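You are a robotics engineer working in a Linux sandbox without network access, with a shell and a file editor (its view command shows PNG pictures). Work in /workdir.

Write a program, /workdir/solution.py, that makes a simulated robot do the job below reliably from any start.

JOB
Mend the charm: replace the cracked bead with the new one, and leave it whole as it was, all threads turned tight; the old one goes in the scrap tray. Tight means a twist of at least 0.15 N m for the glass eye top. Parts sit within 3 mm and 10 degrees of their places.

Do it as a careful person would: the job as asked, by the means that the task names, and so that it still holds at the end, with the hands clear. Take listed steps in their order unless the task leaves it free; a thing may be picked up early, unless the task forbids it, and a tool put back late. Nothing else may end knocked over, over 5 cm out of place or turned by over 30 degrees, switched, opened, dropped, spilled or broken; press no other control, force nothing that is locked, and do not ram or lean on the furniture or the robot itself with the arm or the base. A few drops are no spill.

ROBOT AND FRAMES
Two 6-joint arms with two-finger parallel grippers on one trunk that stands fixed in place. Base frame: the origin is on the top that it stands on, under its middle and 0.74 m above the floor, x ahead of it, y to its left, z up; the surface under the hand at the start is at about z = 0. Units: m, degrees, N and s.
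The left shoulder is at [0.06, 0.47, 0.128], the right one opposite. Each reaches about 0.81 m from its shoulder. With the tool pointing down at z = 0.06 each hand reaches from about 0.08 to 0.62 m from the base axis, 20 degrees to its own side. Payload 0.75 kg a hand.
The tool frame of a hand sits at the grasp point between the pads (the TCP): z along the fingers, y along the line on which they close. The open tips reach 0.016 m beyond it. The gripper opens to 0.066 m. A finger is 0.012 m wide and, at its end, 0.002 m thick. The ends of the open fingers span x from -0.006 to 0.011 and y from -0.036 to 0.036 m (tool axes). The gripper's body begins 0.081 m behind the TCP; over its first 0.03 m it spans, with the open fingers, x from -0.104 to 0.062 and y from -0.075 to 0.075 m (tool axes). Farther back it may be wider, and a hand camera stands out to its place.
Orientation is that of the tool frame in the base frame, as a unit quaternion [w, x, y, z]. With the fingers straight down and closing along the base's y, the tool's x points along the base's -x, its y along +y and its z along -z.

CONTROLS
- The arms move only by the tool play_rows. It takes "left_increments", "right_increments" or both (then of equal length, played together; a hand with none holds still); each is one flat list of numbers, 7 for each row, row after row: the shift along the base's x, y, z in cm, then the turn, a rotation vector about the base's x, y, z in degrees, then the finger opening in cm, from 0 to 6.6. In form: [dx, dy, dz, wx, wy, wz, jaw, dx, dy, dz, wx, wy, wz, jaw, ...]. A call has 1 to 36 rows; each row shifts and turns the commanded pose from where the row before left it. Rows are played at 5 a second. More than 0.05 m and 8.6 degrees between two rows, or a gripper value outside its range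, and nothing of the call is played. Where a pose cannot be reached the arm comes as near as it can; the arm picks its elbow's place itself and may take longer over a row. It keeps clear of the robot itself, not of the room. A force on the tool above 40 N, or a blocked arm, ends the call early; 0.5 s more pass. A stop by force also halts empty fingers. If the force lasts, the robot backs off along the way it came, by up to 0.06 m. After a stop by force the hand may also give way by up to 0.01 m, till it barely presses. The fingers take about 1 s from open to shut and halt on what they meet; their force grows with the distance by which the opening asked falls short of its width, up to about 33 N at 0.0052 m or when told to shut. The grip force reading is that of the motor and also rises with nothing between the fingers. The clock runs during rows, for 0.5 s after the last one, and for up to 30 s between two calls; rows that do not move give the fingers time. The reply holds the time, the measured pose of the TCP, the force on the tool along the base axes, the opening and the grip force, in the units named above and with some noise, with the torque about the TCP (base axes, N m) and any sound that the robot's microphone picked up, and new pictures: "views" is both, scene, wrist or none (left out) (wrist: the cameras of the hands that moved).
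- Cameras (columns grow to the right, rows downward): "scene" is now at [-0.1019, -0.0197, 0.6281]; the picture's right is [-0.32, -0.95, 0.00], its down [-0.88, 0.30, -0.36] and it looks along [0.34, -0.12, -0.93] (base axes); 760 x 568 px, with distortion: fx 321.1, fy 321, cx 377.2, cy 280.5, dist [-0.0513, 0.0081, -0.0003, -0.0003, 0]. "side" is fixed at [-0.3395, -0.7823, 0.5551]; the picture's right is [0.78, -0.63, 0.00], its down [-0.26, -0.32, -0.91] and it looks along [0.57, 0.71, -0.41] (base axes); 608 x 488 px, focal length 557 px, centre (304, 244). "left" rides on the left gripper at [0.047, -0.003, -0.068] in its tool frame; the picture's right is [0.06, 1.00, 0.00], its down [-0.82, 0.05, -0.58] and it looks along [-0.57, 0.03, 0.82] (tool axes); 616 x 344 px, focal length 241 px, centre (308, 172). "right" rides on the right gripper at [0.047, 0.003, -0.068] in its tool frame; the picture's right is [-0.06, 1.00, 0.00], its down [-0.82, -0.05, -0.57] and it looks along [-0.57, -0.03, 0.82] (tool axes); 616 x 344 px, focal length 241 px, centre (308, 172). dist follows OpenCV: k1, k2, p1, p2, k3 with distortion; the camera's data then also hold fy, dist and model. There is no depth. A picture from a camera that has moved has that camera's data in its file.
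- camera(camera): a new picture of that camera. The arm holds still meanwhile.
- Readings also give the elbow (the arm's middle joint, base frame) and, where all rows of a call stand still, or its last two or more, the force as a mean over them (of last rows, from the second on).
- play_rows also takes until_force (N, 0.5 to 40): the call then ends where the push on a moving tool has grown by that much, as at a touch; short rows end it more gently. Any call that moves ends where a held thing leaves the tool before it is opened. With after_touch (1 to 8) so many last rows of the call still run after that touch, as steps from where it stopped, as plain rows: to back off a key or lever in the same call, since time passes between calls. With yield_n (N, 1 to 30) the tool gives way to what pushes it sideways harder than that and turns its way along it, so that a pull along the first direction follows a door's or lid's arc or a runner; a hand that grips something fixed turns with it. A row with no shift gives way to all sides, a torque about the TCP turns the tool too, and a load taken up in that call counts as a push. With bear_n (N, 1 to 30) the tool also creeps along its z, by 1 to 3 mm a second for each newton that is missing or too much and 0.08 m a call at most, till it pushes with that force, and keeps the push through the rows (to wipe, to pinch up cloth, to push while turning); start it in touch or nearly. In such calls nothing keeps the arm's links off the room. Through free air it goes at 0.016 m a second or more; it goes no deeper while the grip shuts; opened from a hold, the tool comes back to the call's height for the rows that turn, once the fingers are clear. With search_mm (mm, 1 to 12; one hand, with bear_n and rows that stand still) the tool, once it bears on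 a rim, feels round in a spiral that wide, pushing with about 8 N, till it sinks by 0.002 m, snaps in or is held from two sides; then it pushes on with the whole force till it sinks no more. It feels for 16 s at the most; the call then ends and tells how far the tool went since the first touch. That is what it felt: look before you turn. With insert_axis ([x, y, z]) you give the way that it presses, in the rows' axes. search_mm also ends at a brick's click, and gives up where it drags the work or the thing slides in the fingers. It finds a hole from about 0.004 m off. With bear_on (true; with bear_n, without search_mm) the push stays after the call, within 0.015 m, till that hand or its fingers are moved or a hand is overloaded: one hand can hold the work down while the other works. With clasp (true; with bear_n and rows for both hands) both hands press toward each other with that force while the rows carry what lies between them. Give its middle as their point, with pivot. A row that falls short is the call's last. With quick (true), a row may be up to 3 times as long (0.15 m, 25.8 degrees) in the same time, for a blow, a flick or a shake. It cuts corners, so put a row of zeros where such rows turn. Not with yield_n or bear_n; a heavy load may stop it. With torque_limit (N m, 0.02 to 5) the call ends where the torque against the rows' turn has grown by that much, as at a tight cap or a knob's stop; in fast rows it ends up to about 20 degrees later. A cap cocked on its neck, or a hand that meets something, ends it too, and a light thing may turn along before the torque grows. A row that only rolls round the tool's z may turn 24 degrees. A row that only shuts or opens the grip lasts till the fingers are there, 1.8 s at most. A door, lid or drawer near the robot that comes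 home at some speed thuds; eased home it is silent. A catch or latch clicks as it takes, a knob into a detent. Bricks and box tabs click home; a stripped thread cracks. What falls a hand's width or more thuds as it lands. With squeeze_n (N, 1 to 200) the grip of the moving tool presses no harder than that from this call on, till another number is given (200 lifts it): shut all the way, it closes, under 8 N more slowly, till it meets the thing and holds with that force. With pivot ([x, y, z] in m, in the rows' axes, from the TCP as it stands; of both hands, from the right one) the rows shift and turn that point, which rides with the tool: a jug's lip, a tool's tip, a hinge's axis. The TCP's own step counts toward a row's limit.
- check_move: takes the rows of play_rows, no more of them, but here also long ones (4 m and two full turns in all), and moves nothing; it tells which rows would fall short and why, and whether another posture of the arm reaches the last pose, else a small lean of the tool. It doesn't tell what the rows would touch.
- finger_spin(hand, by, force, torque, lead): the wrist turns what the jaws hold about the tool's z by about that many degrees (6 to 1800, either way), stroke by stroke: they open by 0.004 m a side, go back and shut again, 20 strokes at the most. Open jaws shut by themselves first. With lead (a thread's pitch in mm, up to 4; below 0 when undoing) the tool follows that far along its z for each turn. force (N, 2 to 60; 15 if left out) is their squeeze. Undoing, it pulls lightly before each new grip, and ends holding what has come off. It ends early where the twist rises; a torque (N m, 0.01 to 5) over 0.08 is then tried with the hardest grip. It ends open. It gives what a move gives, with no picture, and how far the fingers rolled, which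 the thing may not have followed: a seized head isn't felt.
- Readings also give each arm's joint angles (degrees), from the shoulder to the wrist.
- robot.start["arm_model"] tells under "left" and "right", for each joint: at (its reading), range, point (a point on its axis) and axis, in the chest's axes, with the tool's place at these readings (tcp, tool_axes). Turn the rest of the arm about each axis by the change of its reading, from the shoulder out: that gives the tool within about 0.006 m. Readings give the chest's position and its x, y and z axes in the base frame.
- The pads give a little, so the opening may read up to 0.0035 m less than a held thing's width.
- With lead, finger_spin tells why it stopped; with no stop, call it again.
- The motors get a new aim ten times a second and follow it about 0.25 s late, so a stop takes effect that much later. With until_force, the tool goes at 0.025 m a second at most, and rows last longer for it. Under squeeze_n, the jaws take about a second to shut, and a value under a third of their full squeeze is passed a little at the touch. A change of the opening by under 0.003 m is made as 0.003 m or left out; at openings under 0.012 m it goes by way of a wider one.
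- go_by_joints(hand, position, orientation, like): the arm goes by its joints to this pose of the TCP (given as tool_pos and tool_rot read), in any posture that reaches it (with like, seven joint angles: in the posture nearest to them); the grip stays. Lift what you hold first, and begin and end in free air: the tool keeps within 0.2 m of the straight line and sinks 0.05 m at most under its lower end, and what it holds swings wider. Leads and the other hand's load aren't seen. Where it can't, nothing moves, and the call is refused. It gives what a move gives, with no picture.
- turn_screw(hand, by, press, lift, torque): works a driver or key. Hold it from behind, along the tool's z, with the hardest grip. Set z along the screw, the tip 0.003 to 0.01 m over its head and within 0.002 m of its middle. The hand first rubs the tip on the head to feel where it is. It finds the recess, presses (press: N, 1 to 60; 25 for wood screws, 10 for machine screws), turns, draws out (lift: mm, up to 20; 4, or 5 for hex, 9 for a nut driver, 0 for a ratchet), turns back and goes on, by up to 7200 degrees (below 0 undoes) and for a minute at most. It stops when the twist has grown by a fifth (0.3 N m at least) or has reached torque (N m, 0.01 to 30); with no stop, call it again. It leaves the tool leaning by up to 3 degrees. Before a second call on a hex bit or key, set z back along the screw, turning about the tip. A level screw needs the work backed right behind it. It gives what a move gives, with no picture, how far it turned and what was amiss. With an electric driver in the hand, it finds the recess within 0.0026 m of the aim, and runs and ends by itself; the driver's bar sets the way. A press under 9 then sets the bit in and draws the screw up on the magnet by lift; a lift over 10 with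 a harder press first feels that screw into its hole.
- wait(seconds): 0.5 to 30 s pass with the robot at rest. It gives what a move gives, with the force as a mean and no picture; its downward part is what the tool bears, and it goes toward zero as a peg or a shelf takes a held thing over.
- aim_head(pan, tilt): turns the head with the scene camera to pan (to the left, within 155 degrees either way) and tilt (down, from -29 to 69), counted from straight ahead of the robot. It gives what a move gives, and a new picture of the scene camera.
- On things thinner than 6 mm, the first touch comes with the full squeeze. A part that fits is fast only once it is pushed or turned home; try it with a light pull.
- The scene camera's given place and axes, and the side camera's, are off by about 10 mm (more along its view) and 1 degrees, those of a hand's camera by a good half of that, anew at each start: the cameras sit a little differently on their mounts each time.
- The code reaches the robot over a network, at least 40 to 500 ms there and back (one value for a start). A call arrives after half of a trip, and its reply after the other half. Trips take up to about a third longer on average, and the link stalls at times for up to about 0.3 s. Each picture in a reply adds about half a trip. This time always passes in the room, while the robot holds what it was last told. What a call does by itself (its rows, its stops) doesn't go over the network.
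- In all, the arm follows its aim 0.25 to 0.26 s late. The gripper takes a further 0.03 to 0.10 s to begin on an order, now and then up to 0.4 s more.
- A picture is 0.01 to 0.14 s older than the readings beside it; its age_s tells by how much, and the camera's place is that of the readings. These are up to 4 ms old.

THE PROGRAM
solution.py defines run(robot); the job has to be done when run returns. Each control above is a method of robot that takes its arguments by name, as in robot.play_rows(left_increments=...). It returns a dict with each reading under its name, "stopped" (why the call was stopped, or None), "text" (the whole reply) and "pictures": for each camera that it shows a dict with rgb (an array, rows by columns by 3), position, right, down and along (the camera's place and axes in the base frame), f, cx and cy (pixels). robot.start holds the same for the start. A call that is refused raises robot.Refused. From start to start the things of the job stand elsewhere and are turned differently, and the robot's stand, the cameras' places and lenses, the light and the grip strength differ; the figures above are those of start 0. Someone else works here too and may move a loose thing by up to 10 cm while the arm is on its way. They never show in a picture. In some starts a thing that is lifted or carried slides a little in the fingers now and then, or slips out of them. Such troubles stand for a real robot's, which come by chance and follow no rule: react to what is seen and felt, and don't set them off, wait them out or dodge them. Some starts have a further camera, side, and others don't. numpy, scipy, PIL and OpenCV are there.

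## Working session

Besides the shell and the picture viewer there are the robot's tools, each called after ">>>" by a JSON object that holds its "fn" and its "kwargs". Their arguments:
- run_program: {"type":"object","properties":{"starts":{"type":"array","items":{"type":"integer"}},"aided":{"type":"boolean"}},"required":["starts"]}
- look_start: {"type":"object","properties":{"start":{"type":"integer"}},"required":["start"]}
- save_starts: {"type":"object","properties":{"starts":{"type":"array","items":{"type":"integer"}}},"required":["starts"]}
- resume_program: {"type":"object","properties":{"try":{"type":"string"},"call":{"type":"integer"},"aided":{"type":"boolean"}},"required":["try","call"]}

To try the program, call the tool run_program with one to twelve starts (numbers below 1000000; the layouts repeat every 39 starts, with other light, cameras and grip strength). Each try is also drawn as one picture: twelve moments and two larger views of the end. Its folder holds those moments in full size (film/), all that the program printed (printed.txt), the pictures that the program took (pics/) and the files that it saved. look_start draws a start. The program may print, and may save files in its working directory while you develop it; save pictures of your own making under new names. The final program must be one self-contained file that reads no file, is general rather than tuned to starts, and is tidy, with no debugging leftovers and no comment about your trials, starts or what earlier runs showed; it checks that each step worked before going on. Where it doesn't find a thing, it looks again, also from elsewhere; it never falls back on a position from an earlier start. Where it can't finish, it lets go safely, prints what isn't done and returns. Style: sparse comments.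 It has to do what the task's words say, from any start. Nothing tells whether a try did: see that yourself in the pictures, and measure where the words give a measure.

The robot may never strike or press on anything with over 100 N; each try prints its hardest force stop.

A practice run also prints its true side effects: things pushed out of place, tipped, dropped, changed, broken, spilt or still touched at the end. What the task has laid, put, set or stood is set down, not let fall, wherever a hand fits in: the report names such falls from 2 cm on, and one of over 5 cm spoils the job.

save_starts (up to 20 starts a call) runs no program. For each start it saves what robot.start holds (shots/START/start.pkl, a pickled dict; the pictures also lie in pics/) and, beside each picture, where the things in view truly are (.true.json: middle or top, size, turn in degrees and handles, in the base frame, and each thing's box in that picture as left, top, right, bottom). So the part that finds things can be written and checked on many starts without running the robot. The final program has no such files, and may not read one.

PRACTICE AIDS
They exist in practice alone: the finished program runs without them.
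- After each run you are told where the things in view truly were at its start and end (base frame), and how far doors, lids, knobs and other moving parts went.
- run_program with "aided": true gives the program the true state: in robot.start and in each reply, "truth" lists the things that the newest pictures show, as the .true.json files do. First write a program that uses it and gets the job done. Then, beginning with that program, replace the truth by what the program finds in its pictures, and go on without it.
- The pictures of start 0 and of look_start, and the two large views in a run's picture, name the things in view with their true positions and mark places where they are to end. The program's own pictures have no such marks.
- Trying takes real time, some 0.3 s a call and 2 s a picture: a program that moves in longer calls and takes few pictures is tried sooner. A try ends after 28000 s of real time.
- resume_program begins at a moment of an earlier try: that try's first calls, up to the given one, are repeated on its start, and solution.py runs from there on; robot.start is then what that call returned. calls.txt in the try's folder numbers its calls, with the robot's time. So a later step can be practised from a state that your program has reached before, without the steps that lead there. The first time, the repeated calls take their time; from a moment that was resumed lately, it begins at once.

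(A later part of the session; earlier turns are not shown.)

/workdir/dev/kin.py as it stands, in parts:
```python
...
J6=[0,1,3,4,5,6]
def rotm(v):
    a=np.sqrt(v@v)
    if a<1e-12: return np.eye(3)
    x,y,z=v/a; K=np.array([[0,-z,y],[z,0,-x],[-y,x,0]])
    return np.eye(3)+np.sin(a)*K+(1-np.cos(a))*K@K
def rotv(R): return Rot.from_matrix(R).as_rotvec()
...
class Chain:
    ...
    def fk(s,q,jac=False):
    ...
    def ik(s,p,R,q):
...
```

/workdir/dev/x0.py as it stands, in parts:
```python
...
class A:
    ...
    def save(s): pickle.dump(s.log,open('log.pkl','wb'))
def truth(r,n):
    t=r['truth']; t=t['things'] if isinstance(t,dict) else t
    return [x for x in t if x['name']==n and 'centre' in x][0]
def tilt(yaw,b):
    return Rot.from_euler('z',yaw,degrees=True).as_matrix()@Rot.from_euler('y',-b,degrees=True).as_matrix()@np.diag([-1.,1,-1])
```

View /tmp/m.png

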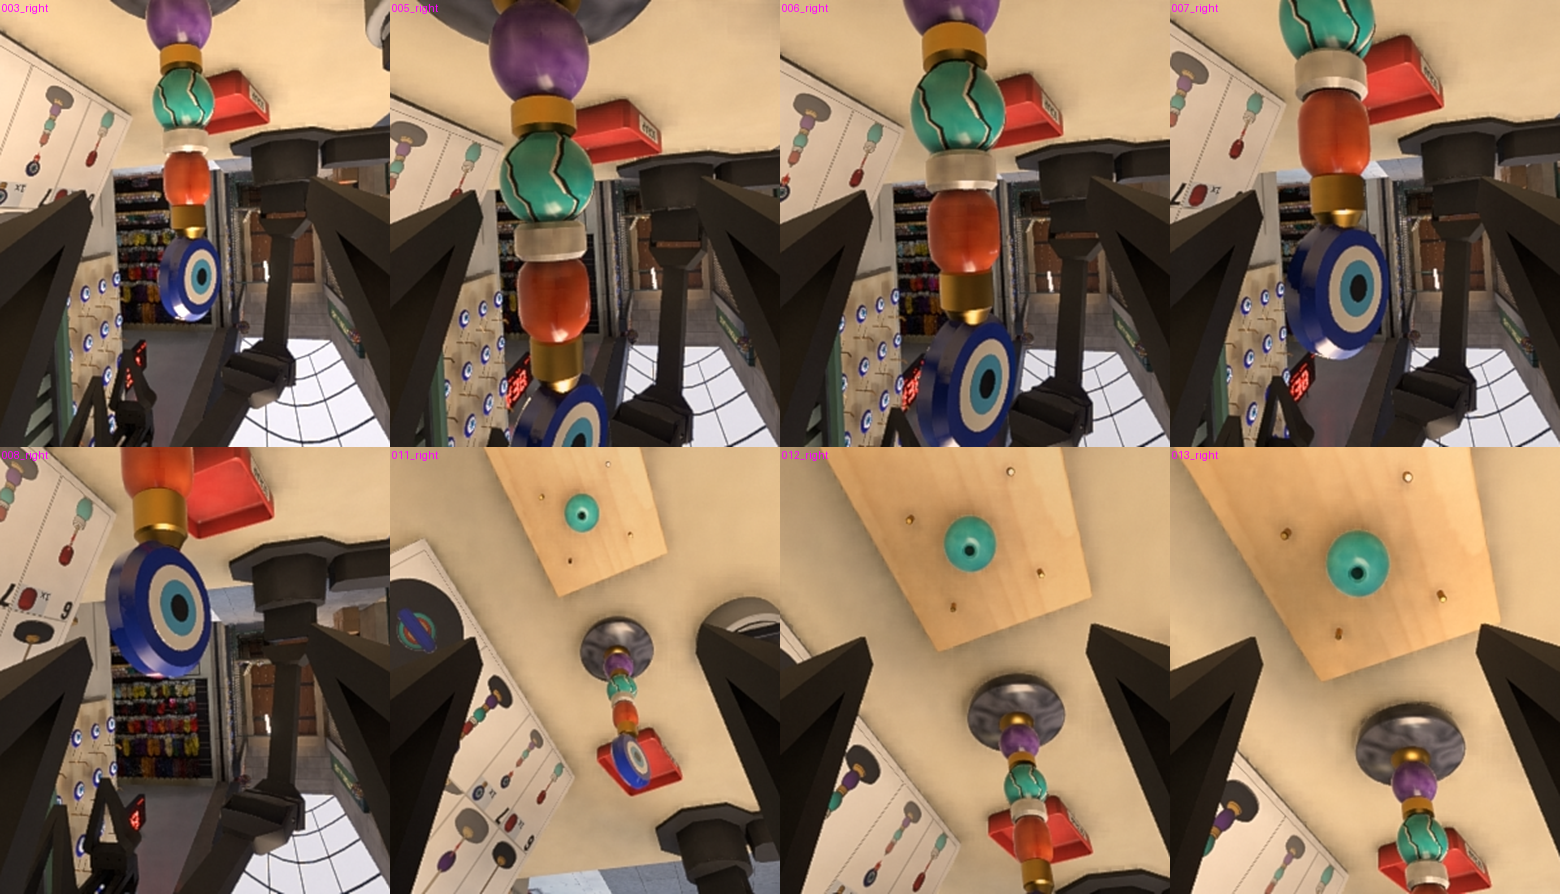

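```bash
cd /workdir && cat > dev/x1.py <<'E'
def seed(ch,h,p):
    sh=ch.pt[0]; d=p-sh; a=np.arctan2(d[1],d[0])*ch.ax[0][2]
    return np.array([a,0.1,1.5,0,1.2,0])
class B(A):
    def __init__(s,robot):
        A.__init__(s,robot); s.ch={h:Chain(robot.start,h) for h in s.cmd}; s.qc={h:s.q(h) for h in s.cmd}; s.data=[]
    def q(s,h): return np.radians(s.last[h+'_joint angles'])[J6]
    def goq(s,h,q,views=None,hold=0,tag='',n=None,**k):
        ch=s.ch[h]; q0=s.qc[h]; 
        if n is None: n=max(1,int(np.ceil(np.abs((q-q0)*[1.5,1.5,1.5,1,1,1]).max()/np.radians(4.5))))
        rows=[]; p0,R0=ch.fk(q0)
        for i in range(1,n+1):
            p,R=ch.fk(q0+(q-q0)*i/n); rows+=[[*((p-p0)*100),*np.degrees(rotv(R@R0.T)),s.jaw[h]]]; p0,R0=p,R
        rows+=[[0,0,0,0,0,0,s.jaw[h]]]*hold
        while rows:
            kk=dict(k)
            if views and len(rows)<=36: kk['views']=views
            r=s.r.play_rows(**{h+'_increments':[float(v) for x in rows[:36] for v in x]},**kk); rows=rows[36:]
            s.last=r
            if 'reach' in r['text'] or r['stopped']: print('TROUBLE',tag,r['stopped'],[l for l in r['text'].split('\n') if 'reach' in l])
        s.qc[h]=q.copy(); s.log.append((tag,dict(r,qc=q.copy(),hand=h)))
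        return r
    def gop(s,h,p,R,**k):
        ch=s.ch[h]; p=np.array(p,float); return s.goq(h,ch.ik(p,R,seed(ch,h,p)),**k)
E
cat dev/kin.py dev/x0.py dev/x1.py > solution.py; cat >> solution.py <<'E'
def run(robot):
    a=B(robot); rng=np.random.default_rng(0)
    c=np.array(truth(robot.start,'charm foot')['centre']); c[2]=0
    for h in('left','right'):
        sh=a.ch[h].pt[0].copy(); sh[2]=0
        a.gop(h,[0.3,sh[1],0.3],tilt(0,0))
    for h in('right','left'):
        sh=a.ch[h].pt[0].copy(); sh[2]=0
        u=c-sh; yaw=np.degrees(np.arctan2(u[1],u[0])); L=np.linalg.norm(u); u/=L; v=np.array([-u[1],u[0],0])
        a.gop(h,c-0.1*u+[0,0,0.27],tilt(yaw,0))
        for back,side,z,b,roll in [(0.1,0,0.22,0,0),(0.06,0,0.22,0,0),(0.03,0,0.23,0,0),(0,0,0.235,0,0),(0.06,0.04,0.22,0,0),(0.06,-0.04,0.22,0,0),(0.1,0,0.16,0,0),(0.16,0,0.12,0,0),(0.2,0,0.08,0,0),(0.25,0,0.08,0,0),(0.16,0,0.16,15,0),(0.14,0,0.2,20,0),(0.1,0,0.2,-10,0),
                                   (0.06,0,0.24,0,40),(0.03,0,0.24,0,80),(0.0,0,0.24,0,120),(0.0,0,0.24,0,60),(0.0,0,0.24,0,0),(0.0,0,0.24,0,-60),(0.0,0,0.24,0,-120),(0.05,0,0.24,0,-40),(0.1,0,0.22,0,0)]:
            a.gop(h,c-back*u+side*v+[0,0,z],tilt(yaw,b)@rotm(np.array([0,0,np.radians(roll)])),views='wrist',hold=2,tag='view')
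        if h=='right':
            a.gop(h,c-0.06*u+[0,0,0.25],tilt(yaw,0)); q0=a.qc[h].copy()
            for j in range(6):
                for d in [3,2.7,2.4,2.1,1.8,1.5,1.2,0.9,0.6,0.3,0,-0.3,-2,-1.7,-1.4,-1.1,-0.8,-0.5,-0.2,0.1,0.4,0.7,0]:
                    q=q0.copy(); q[j]+=np.radians(d); a.goq(h,q,tag=f'j{j}')
        a.gop(h,c-0.1*u+[0,0,0.27],tilt(yaw,0))
        a.gop(h,[0.3,sh[1],0.3],tilt(0,0))
        a.gop(h,[0.3,sh[1],0.2],tilt(0,0))
        for j in (6.6,5,4,3.2,2.4,1.5,0.0,2.4,6.6):
            a.jaw[h]=j; a.goq(h,a.qc[h],hold=5,views='wrist',tag='jaw')
    a.save()
E
```

```text
(no output)
```

>>> {"fn": "run_program", "kwargs": {"starts": [1,5], "aided": true}}

```text
start 1: the program ran to its end; ended at 301 s after 211 calls; force stops 0; side effects: none; picture: runs/005_start1/film.png
truly, at the start (base frame, m): charm foot middle [0.129, -0.046, 0.074], turned -138.0 degrees; amethyst bead middle [0.129, -0.046, 0.044], turned -138.0 degrees; brass spacer middle [0.129, -0.046, 0.065], turned -138.0 degrees; new bead middle [-0.017, -0.233, 0.016], turned 100.0 degrees; white spacer middle [0.129, -0.046, 0.106], turned -138.0 degrees; carnelian bead middle [0.129, -0.046, 0.125], turned -138.0 degrees; glass eye top middle [0.129, -0.046, 0.167], turned -138.0 degrees; cracked bead middle [0.129, -0.046, 0.085], turned -138.0 degrees; scrap tray top [0.127, 0.149, 0.004], turned -55.0 degrees; leaflet middle [0.484, -0.108, 0.133], turned -92.0 degrees; scrap tray middle [0.127, 0.149, 0.013], turned -55.0 degrees; bead peg board middle [0.086, -0.264, 0.011], turned -92.0 degrees
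truly, at the end (base frame, m): charm foot middle [0.129, -0.046, 0.074], turned -138.0 degrees; amethyst bead middle [0.129, -0.046, 0.044], turned -138.0 degrees; brass spacer middle [0.129, -0.046, 0.065], turned -138.0 degrees; new bead middle [-0.017, -0.233, 0.016], turned 100.0 degrees; white spacer middle [0.129, -0.046, 0.106], turned -138.0 degrees; carnelian bead middle [0.129, -0.046, 0.125], turned -138.0 degrees; glass eye top middle [0.129, -0.046, 0.167], turned -138.0 degrees; cracked bead middle [0.129, -0.046, 0.085], turned -138.0 degrees; scrap tray top [0.127, 0.149, 0.004], turned -55.0 degrees; sealed bead pot middle [0.51, 0.4, 0.039], turned -90.0 degrees; sealed bead pot middle [0.52, -0.5, 0.039], turned -90.0 degrees; sealed bead pot middle [0.5, -0.59, 0.039], turned -90.0 degrees; bead peg board middle [0.086, -0.264, 0.011], turned -92.0 degrees; scrap tray middle [0.127, 0.149, 0.013], turned -55.0 degrees; leaflet middle [0.484, -0.108, 0.133], turned -92.0 degrees
TROUBLE view None ['left hand out of reach, approached as far as the arm can: row 8 (row 8: the arm is stretched; short by 0.003 m and 2.0 degrees)']

start 5: the program ran to its end; ended at 366 s after 211 calls; force stops 0; side effects: none; picture: runs/005_start5/film.png
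truly, at the start (base frame, m): charm foot middle [0.154, -0.002, 0.074], turned -90.0 degrees; amethyst bead middle [0.154, -0.002, 0.044], turned -90.0 degrees; brass spacer middle [0.154, -0.002, 0.065], turned -90.0 degrees; new bead middle [0.19, -0.098, 0.015], turned 134.0 degrees; white spacer middle [0.154, -0.002, 0.106], turned -90.0 degrees; carnelian bead middle [0.154, -0.002, 0.125], turned -90.0 degrees; glass eye top middle [0.154, -0.002, 0.167], turned -90.0 degrees; cracked bead middle [0.154, -0.002, 0.085], turned -90.0 degrees; scrap tray top [0.132, 0.188, 0.004], turned -63.0 degrees; scrap tray middle [0.132, 0.188, 0.013], turned -63.0 degrees; sealed bead pot middle [0.5, -0.54, 0.039], turned -90.0 degrees; sealed bead pot middle [0.52, -0.45, 0.039], turned -90.0 degrees; leaflet middle [0.431, -0.108, 0.133], turned -78.0 degrees; sealed bead pot middle [0.51, 0.45, 0.039], turned -90.0 degrees
truly, at the end (base frame, m): charm foot middle [0.154, -0.002, 0.074], turned -90.0 degrees; amethyst bead middle [0.154, -0.002, 0.044], turned -90.0 degrees; brass spacer middle [0.154, -0.002, 0.065], turned -90.0 degrees; new bead middle [0.19, -0.098, 0.015], turned 134.0 degrees; white spacer middle [0.154, -0.002, 0.106], turned -90.0 degrees; carnelian bead middle [0.154, -0.002, 0.125], turned -90.0 degrees; glass eye top middle [0.154, -0.002, 0.167], turned -90.0 degrees; cracked bead middle [0.154, -0.002, 0.085], turned -90.0 degrees; scrap tray top [0.132, 0.188, 0.004], turned -63.0 degrees; sealed bead pot middle [0.5, -0.54, 0.039], turned -90.0 degrees; sealed bead pot middle [0.51, 0.45, 0.039], turned -90.0 degrees; sealed bead pot middle [0.52, -0.45, 0.039], turned -90.0 degrees; scrap tray middle [0.132, 0.188, 0.013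], turned -63.0 degrees; leaflet middle [0.431, -0.108, 0.133], turned -78.0 degrees; bead peg board middle [0.048, -0.171, 0.011], turned -79.0 degrees
```

```bash
cd /workdir; python3 -c "import matplotlib; print(matplotlib.__version__)"; cat > /tmp/an.py <<'E'
import sys; sys.path.insert(0,'/workdir/dev')
from kin import *
import pickle,re
np.set_printoptions(precision=2,suppress=True,linewidth=220)
for s in (1,5):
    st=pickle.load(open(f'/workdir/shots/{s}/start.pkl','rb'))
    log=pickle.load(open(f'/workdir/runs/005_start{s}/log.pkl','rb'))
    for j in range(6):
        L=[r for t,r in log if t==f'j{j}']
        qc=np.degrees([r['qc'] for r in L]); q=np.array([r['right_joint angles'] for r in L])[:,J6]
        if j==0: print('q0',qc[-1]); print('cmd ',qc[:,j]-qc[-1,j])
        print('err',j,(q-qc)[:,j])
    if s==5:
      for t,r in log:
        if t=='view' and r['hand']=='right': print(np.degrees(r['qc']).round(0),np.array(r[r['hand']+'_joint angles'])[J6]-np.degrees(r['qc']))
E
python3 /tmp/an.py
```

```text
q0 [80.76  2.13 83.25 -0.   94.66 -0.04]
cmd  [ 3.   2.7  2.4  2.1  1.8  1.5  1.2  0.9  0.6  0.3  0.  -0.3 -2.  -1.7 -1.4 -1.1 -0.8 -0.5 -0.2  0.1  0.4  0.7  0. ]
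err 0 [-0.46 -0.16 -0.16 -0.06 -0.16 -0.06 -0.06 -0.06 -0.06 -0.16 -0.16 -0.16 -0.16 -0.46 -0.46 -0.46 -0.46 -0.46 -0.36 -0.46 -0.36 -0.56 -0.16]
err 1 [-0.43 -0.03  0.27  0.57  0.87  0.87  1.07  1.17  0.97  0.87  1.17  1.07  0.87  0.57  0.27 -0.03 -0.23 -0.53 -0.43 -0.23 -0.43 -0.43  0.37]
err 2 [-0.45 -0.15  0.15  0.35  0.15  0.35  0.25  0.45  0.25  0.35  0.25  0.35  0.25 -0.05 -0.35 -0.45 -0.45 -0.15 -0.35 -0.45 -0.65 -0.45  0.15]
err 3 [0.3 0.8 0.7 0.9 0.8 0.8 1.  0.9 0.8 1.  0.9 0.8 1.1 0.7 0.7 0.4 0.5 0.5 0.6 0.6 0.6 0.4 1.1]
err 4 [0.14 0.74 0.64 0.44 0.74 0.74 0.84 0.94 1.04 0.84 0.94 0.84 0.74 0.44 0.24 0.14 0.04 0.04 0.14 0.14 0.14 0.14 0.74]
err 5 [-0.86 -0.56 -0.56 -0.26 -0.36 -0.46 -0.56 -0.26 -0.36 -0.36 -0.46 -0.16 -0.36 -0.66 -0.66 -0.56 -0.86 -0.76 -0.76 -0.66 -0.66 -0.66 -0.26]
q0 [78.64 11.9  70.34  0.   97.8  -0.05]
cmd  [ 3.   2.7  2.4  2.1  1.8  1.5  1.2  0.9  0.6  0.3  0.  -0.3 -2.  -1.7 -1.4 -1.1 -0.8 -0.5 -0.2  0.1  0.4  0.7  0. ]
err 0 [-0.04  0.16  0.16  0.26  0.16  0.06  0.06  0.16  0.16  0.16  0.16  0.16  0.06 -0.14 -0.14 -0.14 -0.14 -0.24 -0.24 -0.24 -0.14 -0.24  0.06]
err 1 [-0.5 -0.1  0.2  0.5  0.8  1.1  1.2  1.   1.2  1.2  1.2  1.4  1.   0.5  0.2 -0.1 -0.4 -0.3 -0.5 -0.  -0.3 -0.4  0.3]
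err 2 [-0.14  0.36  0.66  0.96  0.66  0.76  0.86  0.96  0.66  0.96  1.06  0.96  0.96  0.66  0.36  0.26  0.46  0.16  0.26  0.46  0.26  0.46  1.16]
err 3 [-0.2  0.2  0.3  0.4  0.4  0.4  0.4  0.5  0.6  0.5  0.4  0.3  0.3  0.1 -0.  -0.1 -0.1 -0.1 -0.1 -0.1 -0.2 -0.1  0.4]
err 4 [-0.4 -0.2  0.1  0.4  0.1  0.2 -0.1 -0.   0.2 -0.1 -0.   0.2 -0.3 -0.6 -0.4 -0.7 -0.5 -0.8 -0.7 -0.5 -0.8 -0.6 -0. ]
err 5 [-0.45 -0.15 -0.25  0.05 -0.05 -0.15  0.15 -0.05  0.05 -0.15  0.05  0.05 -0.15 -0.05 -0.35 -0.25 -0.55 -0.75 -0.55 -0.65 -0.55 -0.65  0.05]
[79.  3. 87.  0. 89. -0.] [-0.14  0.46  0.05  0.1  -0.06  0.15]
[79. 11. 77.  0. 92. -0.] [-0.04 -0.28  1.17  0.1  -0.64  0.05]
[79. 18. 65.  0. 97. -0.] [-0.14 -0.32  1.1   0.1  -0.53  0.05]
[ 79.  26.  52.   0. 102.  -0.] [-0.14 -0.15  1.15  0.1  -0.65  0.05]
[84. 12. 76.  0. 92.  5.] [-0.02  1.13  0.12  0.09 -0.1   0.07]
[73. 12. 76. -0. 92. -6.] [-0.07  0.93  0.42  0.1  -0.2   0.42]
[79.  5. 97.  0. 78. -0.] [-0.14  0.79  0.21  0.1   0.05 -0.05]
[ 79.  -4. 116.   0.  68.  -0.] [-0.04  0.41  0.25  0.09 -0.01  0.05]
[ 79.  -8. 128.   0.  59.  -0.] [0.06 0.24 0.19 0.09 0.12 0.15]
[ 79. -17. 138.   0.  59.  -0.] [ 0.16 -0.18  0.22  0.09  0.02  0.25]
[ 79. -16. 121.   0.  60.  -0.] [ 0.06 -0.49  0.92  0.09 -0.08  0.25]
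[ 79. -16. 115.   0.  61.  -0.] [ 0.16  0.19  1.11 -0.21 -0.34  0.45]
[79. 10. 83.  0. 97. -0.] [ 0.06 -0.56  1.35  0.1  -0.85  0.25]
[79. 12. 73.  0. 96. 40.] [ 0.16 -0.14  0.87 -0.23 -0.16 -0.05]
[79. 18. 63.  0. 99. 80.] [ 0.37  0.39  0.16 -0.65  0.34  0.05]
[ 79.  26.  51.   0. 103. 120.] [ 0.26  1.08 -0.93 -0.54  1.37 -0.16]
[ 79.  26.  51.   0. 103.  60.] [ 0.37  1.06  0.41 -0.54 -0.09  0.55]
[ 79.  26.  51.   0. 103.  -0.] [ 0.26  0.84  0.74 -0.1  -0.53  0.35]
[ 79.  26.  51.  -0. 103. -60.] [-0.05  0.84  0.14  0.64  0.39 -0.05]
[  79.   26.   51.   -0.  103. -120.] [-0.16  0.87 -0.71  0.74  1.26  0.14]
[ 79.  14.  70.  -0.  97. -40.] [-0.15  1.4  -0.27  0.43  0.33 -0.66]
[79.  3. 87.  0. 89. -0.] [-0.14  0.76  0.15  0.3  -0.06 -0.35]Traceback (most recent call last):
  File "<string>", line 1, in <module>
    import matplotlib; print(matplotlib.__version__)
    ^^^^^^^^^^^^^^^^^
ModuleNotFoundError: No module named 'matplotlib'
```

```bash
cd /workdir && cat > dev/fit0.py <<'E'
import numpy as np, cv2
from kin import *
def ball(r,h):
    a=np.linspace(-1,1,19)*np.arcsin(h/2/r)
    return [(r*np.sin(t),r*np.cos(t)) for t in a]
def drum(r,h,c): return [(-h/2,r-c),(-h/2+c,r),(h/2-c,r),(h/2,r-c)]
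ANG=np.linspace(0,2*np.pi,72,endpoint=False)
def rev(prof,z0=0):
    return np.array([[r*np.cos(a),r*np.sin(a),z+z0] for z,r in prof for a in ANG])/1000
def cam(p):
    R=Rot.from_matrix(np.array([p['right'],p['down'],p['along']]).T).as_matrix()
    return np.array(p['position']),R
def proj(p,X):
    c,R=cam(p); Y=(X-c)@R
    return Y[...,:2]/Y[...,2:]*p['f']+[p['cx'],p['cy']]
def outline(p,V,step=3):
    uv=proj(p,V); idx=cv2.convexHull(uv.astype(np.float32),returnPoints=False)[:,0]
    H=uv[idx]; W=V[idx]; H2=np.roll(H,-1,0); W2=np.roll(W,-1,0)
    L=np.linalg.norm(H2-H,axis=1); S=np.r_[0,np.cumsum(L)]
    s=np.arange(0,S[-1],step); k=np.searchsorted(S,s,'right')-1; t=((s-S[k])/L[k])[:,None]
    d=(H2-H)[k]/L[k,None]; n=np.c_[d[:,1],-d[:,0]]
    X=W[k]*(1-t)+W2[k]*t; u=proj(p,X)
    if np.mean(np.sum(n*(u-u.mean(0)),1))<0: n=-n
    return X,u,n,H
def edges(img,u,n,reach):
    s=np.arange(-reach-1.5,reach+1.51,0.5); t=np.c_[-n[:,1],n[:,0]]
    acc=0
    for o in(-1,0,1):
        P=(u[:,None]+s[None,:,None]*n[:,None]+o*t[:,None]-0.5+OFF).astype(np.float32)
        acc=acc+cv2.remap(img,P[...,0],P[...,1],cv2.INTER_LINEAR,borderMode=cv2.BORDER_REPLICATE)/3
    g=np.linalg.norm(acc[:,2:]-acc[:,:-2],axis=2); s=s[1:-1]
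    sc=g*np.exp(-0.5*(s/reach)**2); sc[:,:2]=0; sc[:,-2:]=0
    k=sc.argmax(1); i=np.arange(len(u)); k=np.clip(k,2,len(s)-3)
    w=np.stack([g[i,k+j] for j in range(-2,3)],1); w=np.maximum(w-0.4*w[:,2:3],0)+1e-6
    return s[k]+(w@np.arange(-2,3)*0.5)/w.sum(1),g[i,k]
OFF=0.0
def fingermask(p):
    g=cv2.GaussianBlur(p['rgb'].max(2),(0,0),1)
    m=(g<np.percentile(g,90)*0.33).astype(np.uint8)
    m[:125]=0
    m=cv2.morphologyEx(m,cv2.MORPH_OPEN,np.ones((3,3)))
    return cv2.dilate(m,np.ones((7,7)))
def measure(p,parts,o,R,reach,mask=None):
    img=p['rgb'].astype(np.float32); c,_=cam(p); zc=((c-o)@R)[2]
    cover=np.zeros(img.shape[:2],np.uint8) if mask is None else mask.copy(); out=[]
    for name,V in sorted(parts.items(),key=lambda kv:abs(kv[1][:,2].mean()-zc)):
        W=V@R.T+o
        if ((W-c)@cam(p)[1])[:,2].min()<0.02: continue
        X,u,n,H=outline(p,W)
        ui=np.floor(u).astype(int); ok=(ui[:,0]>2)&(ui[:,0]<613)&(ui[:,1]>2)&(ui[:,1]<341)
        ok[ok]=cover[ui[ok,1],ui[ok,0]]==0
        pts=np.round((H-0.5)*8).astype(np.int32)
        cv2.fillConvexPoly(cover,pts,1,shift=3); cv2.polylines(cover,[pts],True,1,3,shift=3)
        if ok.sum()==0: continue
        d,g=edges(img,u[ok],n[ok],reach)
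        out.append((name,X[ok],u[ok],n[ok],d,g))
    return out
def fit(p,parts,o,R,reaches=(8,5,3,2,2,2),mask=None,skip=()):
    c,Rc=cam(p)
    for reach in reaches:
        M=[m for m in measure(p,parts,o,R,reach,mask) if m[0] not in skip]
        X,u,n,d,g=[np.concatenate([m[i] for m in M]) for i in range(1,6)]
        Y=(X-c)@Rc
        G=np.c_[n,-(n*Y[:,:2]).sum(1)/Y[:,2]]*(p['f']/Y[:,2:])@Rc.T
        J=np.c_[G,np.cross(X-o,G)]
        x=np.zeros(6); w0=np.clip(g/30,0,1)
        P=np.diag([1/0.01**2]*3+[1/0.1**2]*3); P[3:,3:]+=1e6*np.outer(R[:,2],R[:,2])
        for it in range(6):
            e=d-J@x; w=w0/(1+(e/(0.2*reach))**2)
            x=np.linalg.solve(J.T@(J*w[:,None])+P,J.T@(w*d))
        o=o+x[:3]; R=rotm(x[3:])@R
    e=d-J@x
    return o,R,np.mean((np.abs(e)<0.7)&(g>10)),M
def draw(p,M,k=3):
    im=cv2.resize(p['rgb'],None,fx=k,fy=k,interpolation=cv2.INTER_CUBIC)
    for name,X,u,n,d,g in M:
        for a,b in zip(u,u+n*d[:,None]):
            cv2.circle(im,tuple(np.round(((a+OFF)*k-0.5)*8).astype(int)),8,(0,255,0),-1,shift=3)
    return im
def model(q):
    return {'foot':rev([(0,45-q['fb']),(q['fb'],45),(q['fh']-q['fc'],45),(q['fh'],45-q['fr'])]),
    'collar':rev([(q['fh'],q['c0']),(q['c2'],q['c0']),(28,q['c1'])]),
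    'amethyst':rev(ball(17,31),43.6),'brass':rev(drum(11,12,1.5),65),'bead':rev(ball(16,29),85.4),'spacer':rev(drum(12,12,1.5),106),
    'carn':rev([(-13,q['k0']),(-q['k2'],q['k1']),(-q['k3'],12),(q['k3'],12),(q['k2'],q['k1']),(13,q['k0'])],125),
    'cap':rev([(138,9),(q['e0'],9),(q['e1'],q['e2'])])}
Q=dict(fb=0.5,fh=17,fc=3,fr=4,c0=14,c1=9,c2=21,k0=8,k1=11,k2=9.5,k3=4,e0=149,e1=154,e2=5)
def eye(t=7,c=3,cr=3,z=175):
    V=rev([(-t,22-cr),(-t+c,22),(t-c,22),(t,22-cr)]); return V[:,[0,2,1]]+[0,0,z/1000]
def Rz(d): return rotm(np.array([0,0,np.radians(d)]))
E
cat > /tmp/an.py <<'E'
import sys; sys.path.insert(0,'/workdir/dev')
from fit0 import *
from x0 import truth
import pickle
from PIL import Image
np.set_printoptions(precision=2,suppress=True,linewidth=220)
log=pickle.load(open('/workdir/runs/004_start13/log.pkl','rb'))
ims=[]
def hue(p,lo,hi):
    h=cv2.cvtColor(p['rgb'],cv2.COLOR_RGB2HSV); m=((h[...,0]>lo)&(h[...,0]<hi)&(h[...,1]>70)&(h[...,2]>50)).astype(np.uint8)
    m[:,:240]=0;m[:,380:]=0; m=cv2.morphologyEx(m,cv2.MORPH_CLOSE,np.ones((9,9)))
    return m
for k in (3,5,6,10):
    p=log[k][1]['pictures']['right']
    parts=model(Q); parts['eye']=eye()
    best=None
    for dx in (-0.012,-0.006,0,0.006,0.012):
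      for dz in (-0.012,-0.006,0,0.006,0.012):
        r=fit(p,parts,np.array([0.147+dx,-0.022,dz]),Rz(-65),reaches=(12,8,5,3,2,2,2),skip=('eye',))
        if best is None or r[2]>best[2]: best=r
    o,R,q,M=best
    M=measure(p,parts,o,R,2)
    print(k,o*1000,np.degrees(R[:2,2]),q,[(m[0],round(np.median(m[4]),2)) for m in M])
    ims.append(draw(p,M,3)[:,720:1140])
Image.fromarray(np.hstack(ims)).save('/tmp/m.png')
E
python3 /tmp/an.py
```

```text
3 [159.07 -25.4    4.58] [-1.07 -0.97] 0.6358381502890174 [('spacer', np.float64(0.04)), ('bead', np.float64(0.04)), ('carn', np.float64(0.17)), ('brass', np.float64(-0.67)), ('cap', np.float64(-0.09)), ('amethyst', np.float64(-0.05)), ('eye', np.float64(-0.57)), ('collar', np.float64(1.89)), ('foot', np.float64(0.16))]
5 [156.24 -28.89   4.16] [-0.14  1.06] 0.6363636363636364 [('cap', np.float64(0.58)), ('eye', np.float64(-0.48)), ('carn', np.float64(0.08)), ('spacer', np.float64(-0.17)), ('bead', np.float64(-0.01))]Traceback (most recent call last):
  File "/tmp/an.py", line 19, in <module>
    r=fit(p,parts,np.array([0.147+dx,-0.022,dz]),Rz(-65),reaches=(12,8,5,3,2,2,2),skip=('eye',))
  File "/workdir/dev/fit0.py", line 62, in fit
    X,u,n,d,g=[np.concatenate([m[i] for m in M]) for i in range(1,6)]
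               ~~~~~~~~~~~~~~^^^^^^^^^^^^^^^^^^^
ValueError: need at least one array to concatenate
```

View /tmp/m.png

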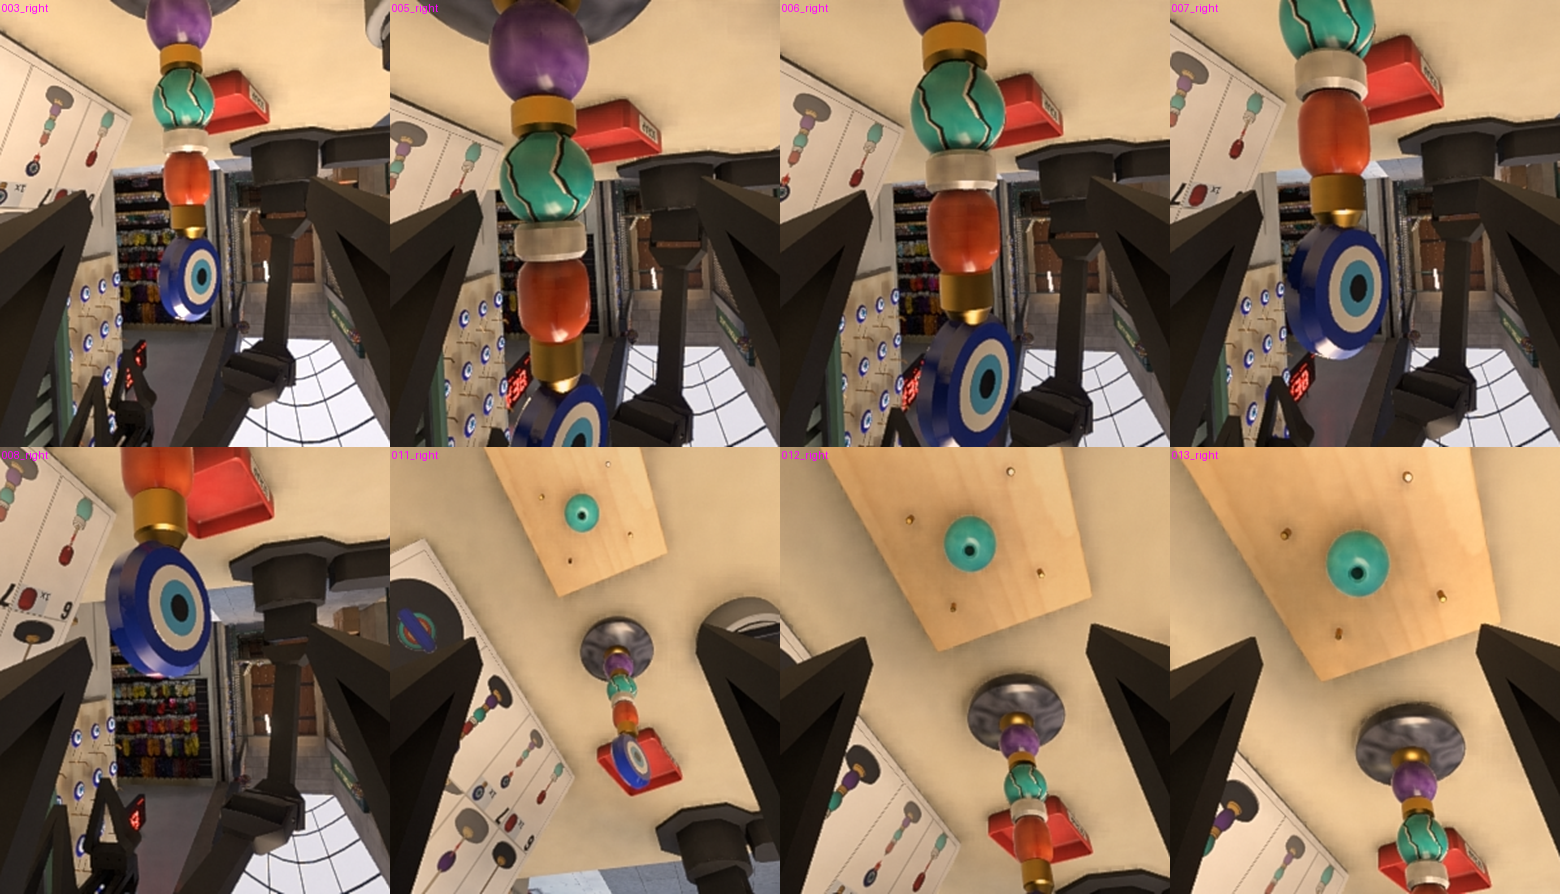

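```bash
cd /workdir && rm /tmp/m.png; sed -i 's/for k in (3,5,6,10):/for k in (3,4,5,10):/' /tmp/an.py && python3 - <<'E'
s=open('/tmp/an.py').read()
s=s.replace("round(np.median(m[4]),2)","round(float(np.median(m[4])),2)")
s=s.replace("ims.append(draw(p,M,3)[:,720:1140])","M=[(m[0],m[1],m[2],m[3],m[4],m[5]) for m in M]; ims.append(draw(p,M,3)[:,760:1180])")
open('/tmp/an.py','w').write(s)
E
python3 /tmp/an.py
```

```text
3 [159.07 -25.4    4.58] [-1.07 -0.97] 0.6358381502890174 [('spacer', 0.04), ('bead', 0.04), ('carn', 0.17), ('brass', -0.67), ('cap', -0.09), ('amethyst', -0.05), ('eye', -0.57), ('collar', 1.89), ('foot', 0.16)]
4 [150.05 -24.91   4.39] [-0.32 -0.23] 0.7471264367816092 [('carn', 0.22), ('spacer', -0.4), ('cap', 0.06), ('bead', -0.08), ('eye', -0.27), ('brass', -0.39), ('amethyst', -0.83)]
5 [156.24 -28.89   4.16] [-0.14  1.06] 0.6363636363636364 [('cap', 0.58), ('eye', -0.48), ('carn', 0.08), ('spacer', -0.17), ('bead', -0.01)]
10 [145.58 -18.26   0.98] [ 0.89 -0.68] 0.7 [('carn', 0.14), ('spacer', -0.05), ('bead', 0.31), ('brass', -0.01), ('amethyst', 0.23), ('collar', 0.46), ('foot', -0.07)]
```

View /tmp/m.png

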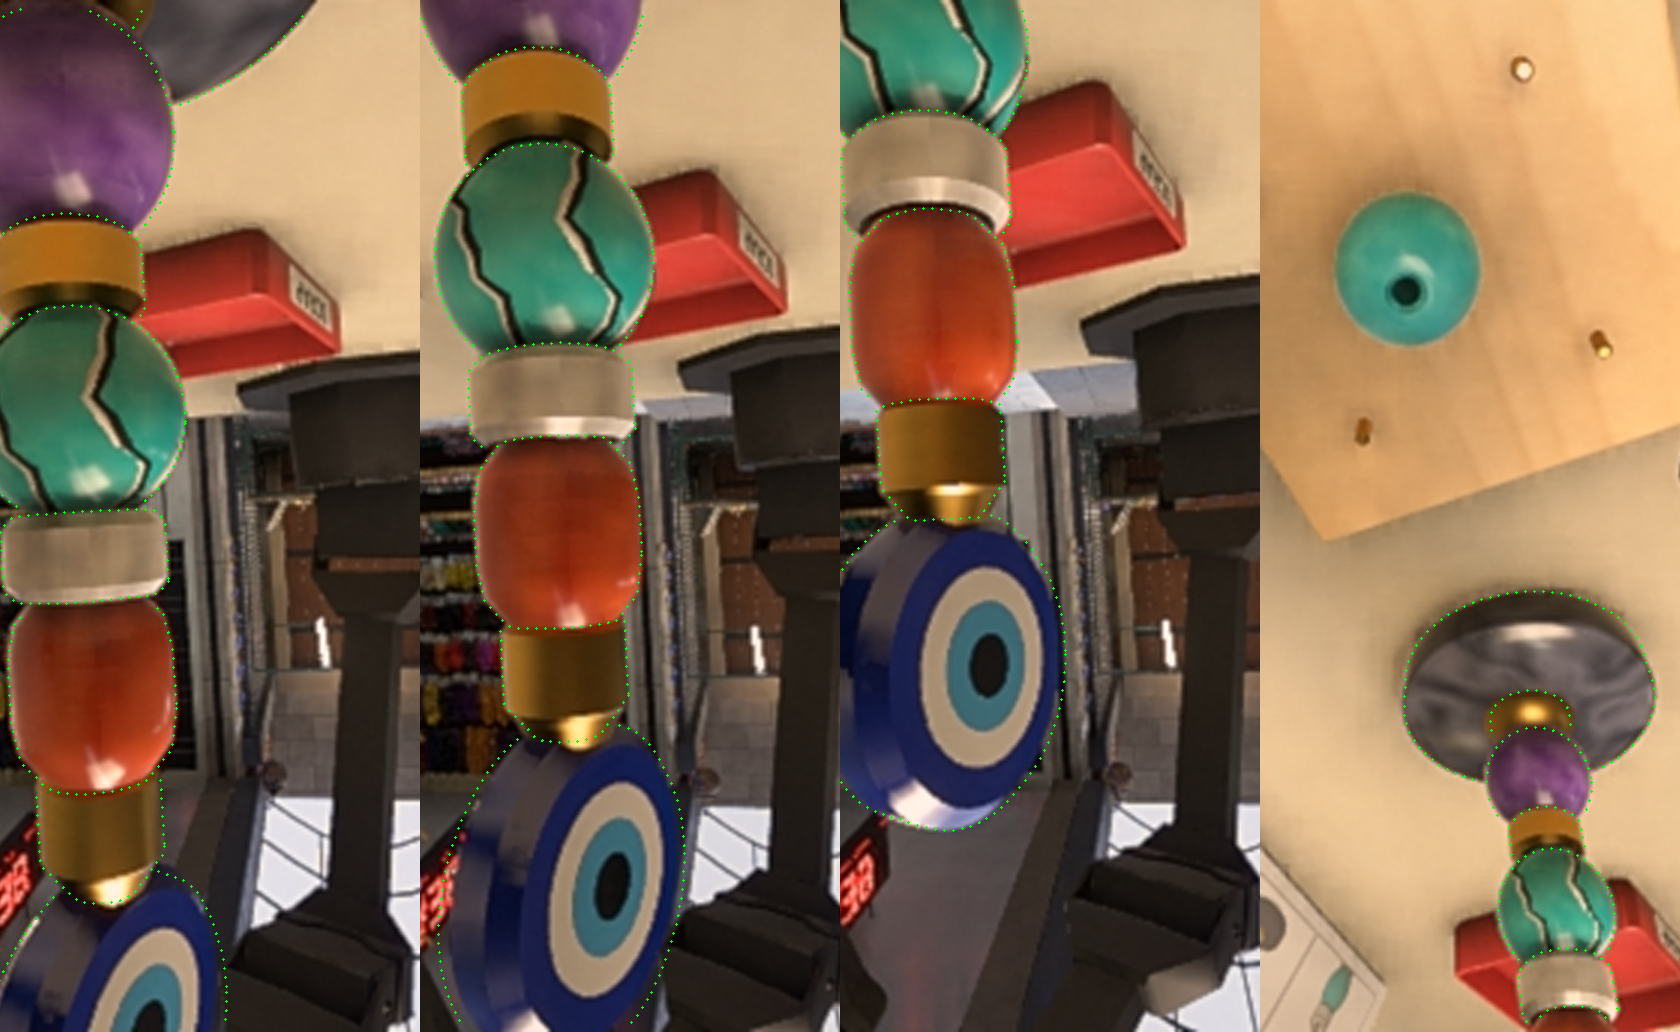

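```bash
cd /workdir && cat >> dev/fit0.py <<'E'
def classes(p):
    h=cv2.cvtColor(cv2.GaussianBlur(p['rgb'],(0,0),0.8),cv2.COLOR_RGB2HSV_FULL).astype(np.float32); H=h[...,0]*360/256;S=h[...,1]/255;V=h[...,2]/255
    def band(c,w,s): return ((np.abs((H-c+180)%360-180)<w)&(S>s)&(V>0.12)).astype(np.float32)
    return {'amethyst':band(285,25,0.3),'bead':band(170,20,0.3),'carn':band(13,9,0.6),'eye':band(230,15,0.5),'foot':((V<0.55*np.percentile(V,75))&(S<0.4)&(V>0.12)).astype(np.float32)}
def coarse(p,parts,o,R,rng=35):
    C=classes(p); c,Rc=cam(p); zc=((c-o)@R)[2]; lab=np.zeros((344,616),np.uint8); names=list(parts)
    for name,V in sorted(parts.items(),key=lambda kv:-abs(kv[1][:,2].mean()-zc)):
        H=cv2.convexHull(proj(p,V@R.T+o).astype(np.float32)); cv2.fillConvexPoly(lab,np.round(H).astype(np.int32),names.index(name)+1)
    tot=0
    for n in C:
        if n not in names: continue
        m=(lab==names.index(n)+1).astype(np.float32)
        if m.sum()<10: continue
        ring=cv2.dilate(m,np.ones((9,9)))*(lab==0)
        tot=tot+cv2.matchTemplate(cv2.copyMakeBorder(C[n],rng,rng,rng,rng,cv2.BORDER_CONSTANT),(m-ring)/np.sqrt(m.sum()),cv2.TM_CCORR)
    j,i=np.unravel_index(tot.argmax(),tot.shape); mid=o+R[:,2]*0.08; z=(mid-c)@Rc[:,2]
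    return o+Rc@np.array([i-rng,j-rng,0])*z/p['f']
E
cat > /tmp/an.py <<'E'
import sys; sys.path.insert(0,'/workdir/dev')
from fit0 import *
from x0 import truth
import pickle
np.set_printoptions(precision=1,suppress=True,linewidth=220)
D=[]
for run in ('005_start1','005_start5','004_start13'):
    log=pickle.load(open(f'/workdir/runs/{run}/log.pkl','rb'))
    for t,r in log:
        if not r.get('pictures') or t=='jaw': continue
        h=r.get('hand','right'); p=r['pictures'][h]; T=truth(r,'charm foot'); c=np.array(T['centre'])*[1,1,0]
        parts=model(Q); parts['eye']=eye(6,2.5,2.5)
        R=Rz(T['yaw'])
        try:
            o=coarse(p,parts,c,R)
            o,R,q,M=fit(p,parts,o,R,reaches=(8,6,4,3,2,2,2),mask=fingermask(p))
        except Exception as e: print('fail',e); continue
        D.append(dict(run=run,h=h,p=p,o=o,R=R,q=q,c=c,qq=np.radians(r[h+'_joint angles'])[J6],r={k:v for k,v in r.items() if k!='pictures'}))
        print(run[-7:],h,np.degrees(D[-1]['qq']).round(0),(o-c)*1000,np.degrees(R[:2,2]),round(q,2))
pickle.dump(D,open('/tmp/D.pkl','wb'))
E
python3 /tmp/an.py | awk 'NR<=44 || NR%3==0'
```

```text
_start1 right [80. -6. 97.  1. 88. -0.] [ 0.8  3.9 -6.8] [-0.8 -0.4] 0.8
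_start1 right [80.  2. 90.  1. 89. -0.] [ 0.2  3.  -6.2] [-0.9 -0.5] 0.72
_start1 right [80.  7. 80.  1. 92. -0.] [-0.4  1.7 -6.2] [-0.9 -0.2] 0.82
_start1 right [80. 14. 71.  1. 96. -0.] [-0.9  1.3 -5.9] [-0.9 -0.1] 0.81
_start1 right [87.  3. 88.  1. 89.  6.] [-0.   1.8 -6.1] [-1.  -0.3] 0.72
_start1 right [74.  3. 89.  1. 89. -6.] [-0.3  2.6 -6.3] [-0.9 -0.2] 0.71
_start1 right [ 80.  -4. 108.   1.  77.  -1.] [-0.2 -0.2 -2.9] [-1.1 -0.6] 0.84
_start1 right [ 80. -13. 125.   1.  69.  -0.] [ 0.8  2.5 -4.6] [-1.3 -1.6] 0.75
_start1 right [ 80. -17. 137.   1.  61.  -1.] [ 1.2  3.  -3.5] [-1.2 -1.3] 0.84
_start1 right [ 80. -28. 145.   1.  63.  -1.] [ 1.6  2.4 -2.7] [-0.7  1.1] 0.78
_start1 right [ 81. -26. 129.   1.  62.  -1.] [ 0.8  2.7 -4.1] [-0.8 -0.7] 0.81
_start1 right [ 81. -26. 123.   1.  64.  -1.] [ 0.6  3.8 -4.8] [-0.8 -0.7] 0.77
_start1 right [80.  0. 95.  1. 94. -0.] [ 0.2  1.  -5.9] [-0.9  0.1] 0.8
_start1 right [81.  2. 86.  0. 93. 40.] [-1.1  3.8 -6.4] [-0.7 -0.2] 0.76
_start1 right [81.  7. 78. -1. 94. 80.] [-2.7  5.2 -5.1] [-0.5 -0.2] 0.85
_start1 right [ 81.  14.  69.  -1.  97. 120.] [-2.7  7.8 -7.1] [-0.  -0.5] 0.79
_start1 right [81. 14. 69. -0. 97. 60.] [-3.6  3.9 -5.1] [-0.5  0. ] 0.83
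_start1 right [81. 14. 69.  1. 97. -0.] [-1.   1.3 -6.1] [-1.  -0.1] 0.82
_start1 right [ 81.  15.  69.   1.  98. -60.] [ 2.5  2.  -6.9] [-1.2 -0.4] 0.84
_start1 right [  81.   15.   68.    0.   99. -120.] [ 3.7  5.5 -5.2] [-0.7 -0.9] 0.89
_start1 right [ 80.   5.  82.   1.  95. -41.] [ 2.   2.7 -6.3] [-1.  -0.7] 0.78
_start1 right [80. -5. 98.  1. 88. -1.] [ 0.6  3.6 -6.8] [-0.8 -0.4] 0.83
_start1 left [82. 13. 76.  1. 93. -0.] [ 12.1  -3.8 -14.9] [-1.6 -1.1] 0.72
_start1 left [82. 20. 64.  1. 97. -0.] [ 10.3  -3.5 -15.1] [-1.6 -0.9] 0.69
_start1 left [ 82.  29.  48.   1. 104.  -0.] [  8.2  -2.2 -14.3] [-1.6 -0.8] 0.66
_start1 left [ 82.  44.  19.   1. 117.  -0.] [  5.4  -0.5 -12.4] [-1.3 -0.7] 0.69
_start1 left [77. 22. 62.  1. 98. -5.] [  8.3  -4.7 -16.3] [-1.5 -1.1] 0.64
_start1 left [87. 22. 62.  1. 97.  4.] [ 10.5  -1.  -12.5] [-1.7 -0.7] 0.63
_start1 left [82. 13. 86.  1. 82. -0.] [  9.9  -2.5 -11.9] [-1.8 -0.7] 0.7
_start1 left [ 82.   4. 107.   1.  70.  -1.] [ 11.2  -6.9 -13.4] [-1.6 -0.4] 0.71
_start1 left [ 82.  -0. 120.   1.  61.  -1.] [ 10.8  -6.8 -12.1] [-1.4 -0.5] 0.81
_start1 left [ 82.  -9. 130.   1.  60.  -1.] [ 12.4  -5.7 -10.9] [-1.2 -2. ] 0.91
_start1 left [ 82.  -8. 114.   1.  60.  -1.] [  9.7  -7.1 -11.6] [-0.7 -1.1] 0.73
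_start1 left [ 82.  -8. 107.   1.  62.  -1.] [  8.8  -6.8 -12.2] [-0.6 -1.1] 0.76
_start1 left [ 82.  19.  70.   1. 102.   0.] [ 13.2  -1.7 -14. ] [-2.1 -1.2] 0.74
_start1 left [ 82.  22.  58.   1. 102. -40.] [  7.2  -0.3 -14.6] [-1.1 -1. ] 0.68
_start1 left [ 82.  32.  42.   1. 109. -80.] [  4.4   4.6 -12.3] [-1.3 -1.1] 0.69
_start1 left [  82.   47.   14.   -0.  122. -113.] [  3.4   8.2 -11.9] [-1.3 -1.5] 0.74
_start1 left [ 82.  45.  19.   1. 119. -53.] [  2.2   2.7 -11.7] [-1.2 -1. ] 0.7
_start1 left [ 82.  36.  37.   1. 109.   7.] [  7.8  -1.5 -13. ] [-1.6 -0.7] 0.67
_start1 left [ 82.  39.  29.   0. 112.  67.] [ 11.8   0.9 -12.1] [-1.8 -0.7] 0.72
_start1 left [ 83.  40.  26.  -1. 114. 127.] [ 12.3   5.9 -10.9] [-2.3 -1.4] 0.74
_start1 left [ 83.  24.  56.   0. 101.  47.] [ 14.6  -1.6 -13.9] [-1.9 -0.7] 0.74
_start1 left [82. 12. 77.  1. 92.  7.] [ 13.1  -3.6 -13.9] [-1.6 -1. ] 0.75
_start5 right [78.  4. 87.  0. 89.  0.] [-2.5 11.7  0.9] [ 1.9 -2.3] 0.61
_start5 right [ 78.  26.  53.   0. 101.   0.] [-10.5  10.1   2.2] [ 1.9 -1.9] 0.73
_start5 right [78.  6. 98.  0. 78. -0.] [0.5 5.5 5.2] [ 1.6 -2.1] 0.68
_start5 right [ 79. -17. 138.   0.  60.   0.] [19.8  3.4  7.4] [ 2.  -0.7] 0.83
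_start5 right [79. 10. 84.  0. 96.  0.] [ 0.6 13.4 -6.4] [ 2.1 -1.6] 0.55
_start5 right [ 79.  27.  50.  -0. 104. 120.] [-8.5 10.   2.4] [ 1.4 -2.2] 0.71
_start5 right [ 79.  27.  51.   1. 104. -60.] [-10.7   8.5   2.4] [ 1.7 -1.5] 0.75
_start5 right [78.  4. 88.  0. 89. -0.] [-1.5 10.5  3.1] [ 1.4 -2.6] 0.6
_start5 left [79. 18. 65.  1. 97. -0.] [17.  24.3  4.7] [-1.3 -2.4] 0.79
_start5 left [84. 13. 76.  1. 92.  5.] [19.1 23.8  5.6] [-1.4 -2.3] 0.68
_start5 left [ 78.  -7. 128.   1.  60.  -1.] [14.6  8.1 -5.2] [ 0.3 -1.8] 0.92
_start5 left [ 78. -16. 115.   1.  62.  -1.] [15.7 22.2 -5.6] [-0.7 -2.3] 0.77
_start5 left [ 78.  20.  61.   1. 101. -80.] [22.4 14.1  6.1] [-1.4 -2.3] 0.83
_start5 left [ 78.  29.  49.   1. 104.  -0.] [14.4 23.5  0.5] [ 1.  -0.4] 0.4
_start5 left [79. 16. 68. -0. 97. 41.] [11.5 24.7  3.7] [-1.1 -2.3] 0.8
start13 right [ 79.  -2. 135.   0.  -8.   0.] [12.2 -3.2  4.5] [-1.1 -0.7] 0.62
start13 right [ 79. -12. 125.   1.  14.  -1.] [ 6.4 -8.4  3.9] [0.8 2. ] 0.76
start13 right [ 74.  -7. 120.   1.  68.  -6.] [-1.4  2.6  1.6] [ 0.8 -0.9] 0.73
```

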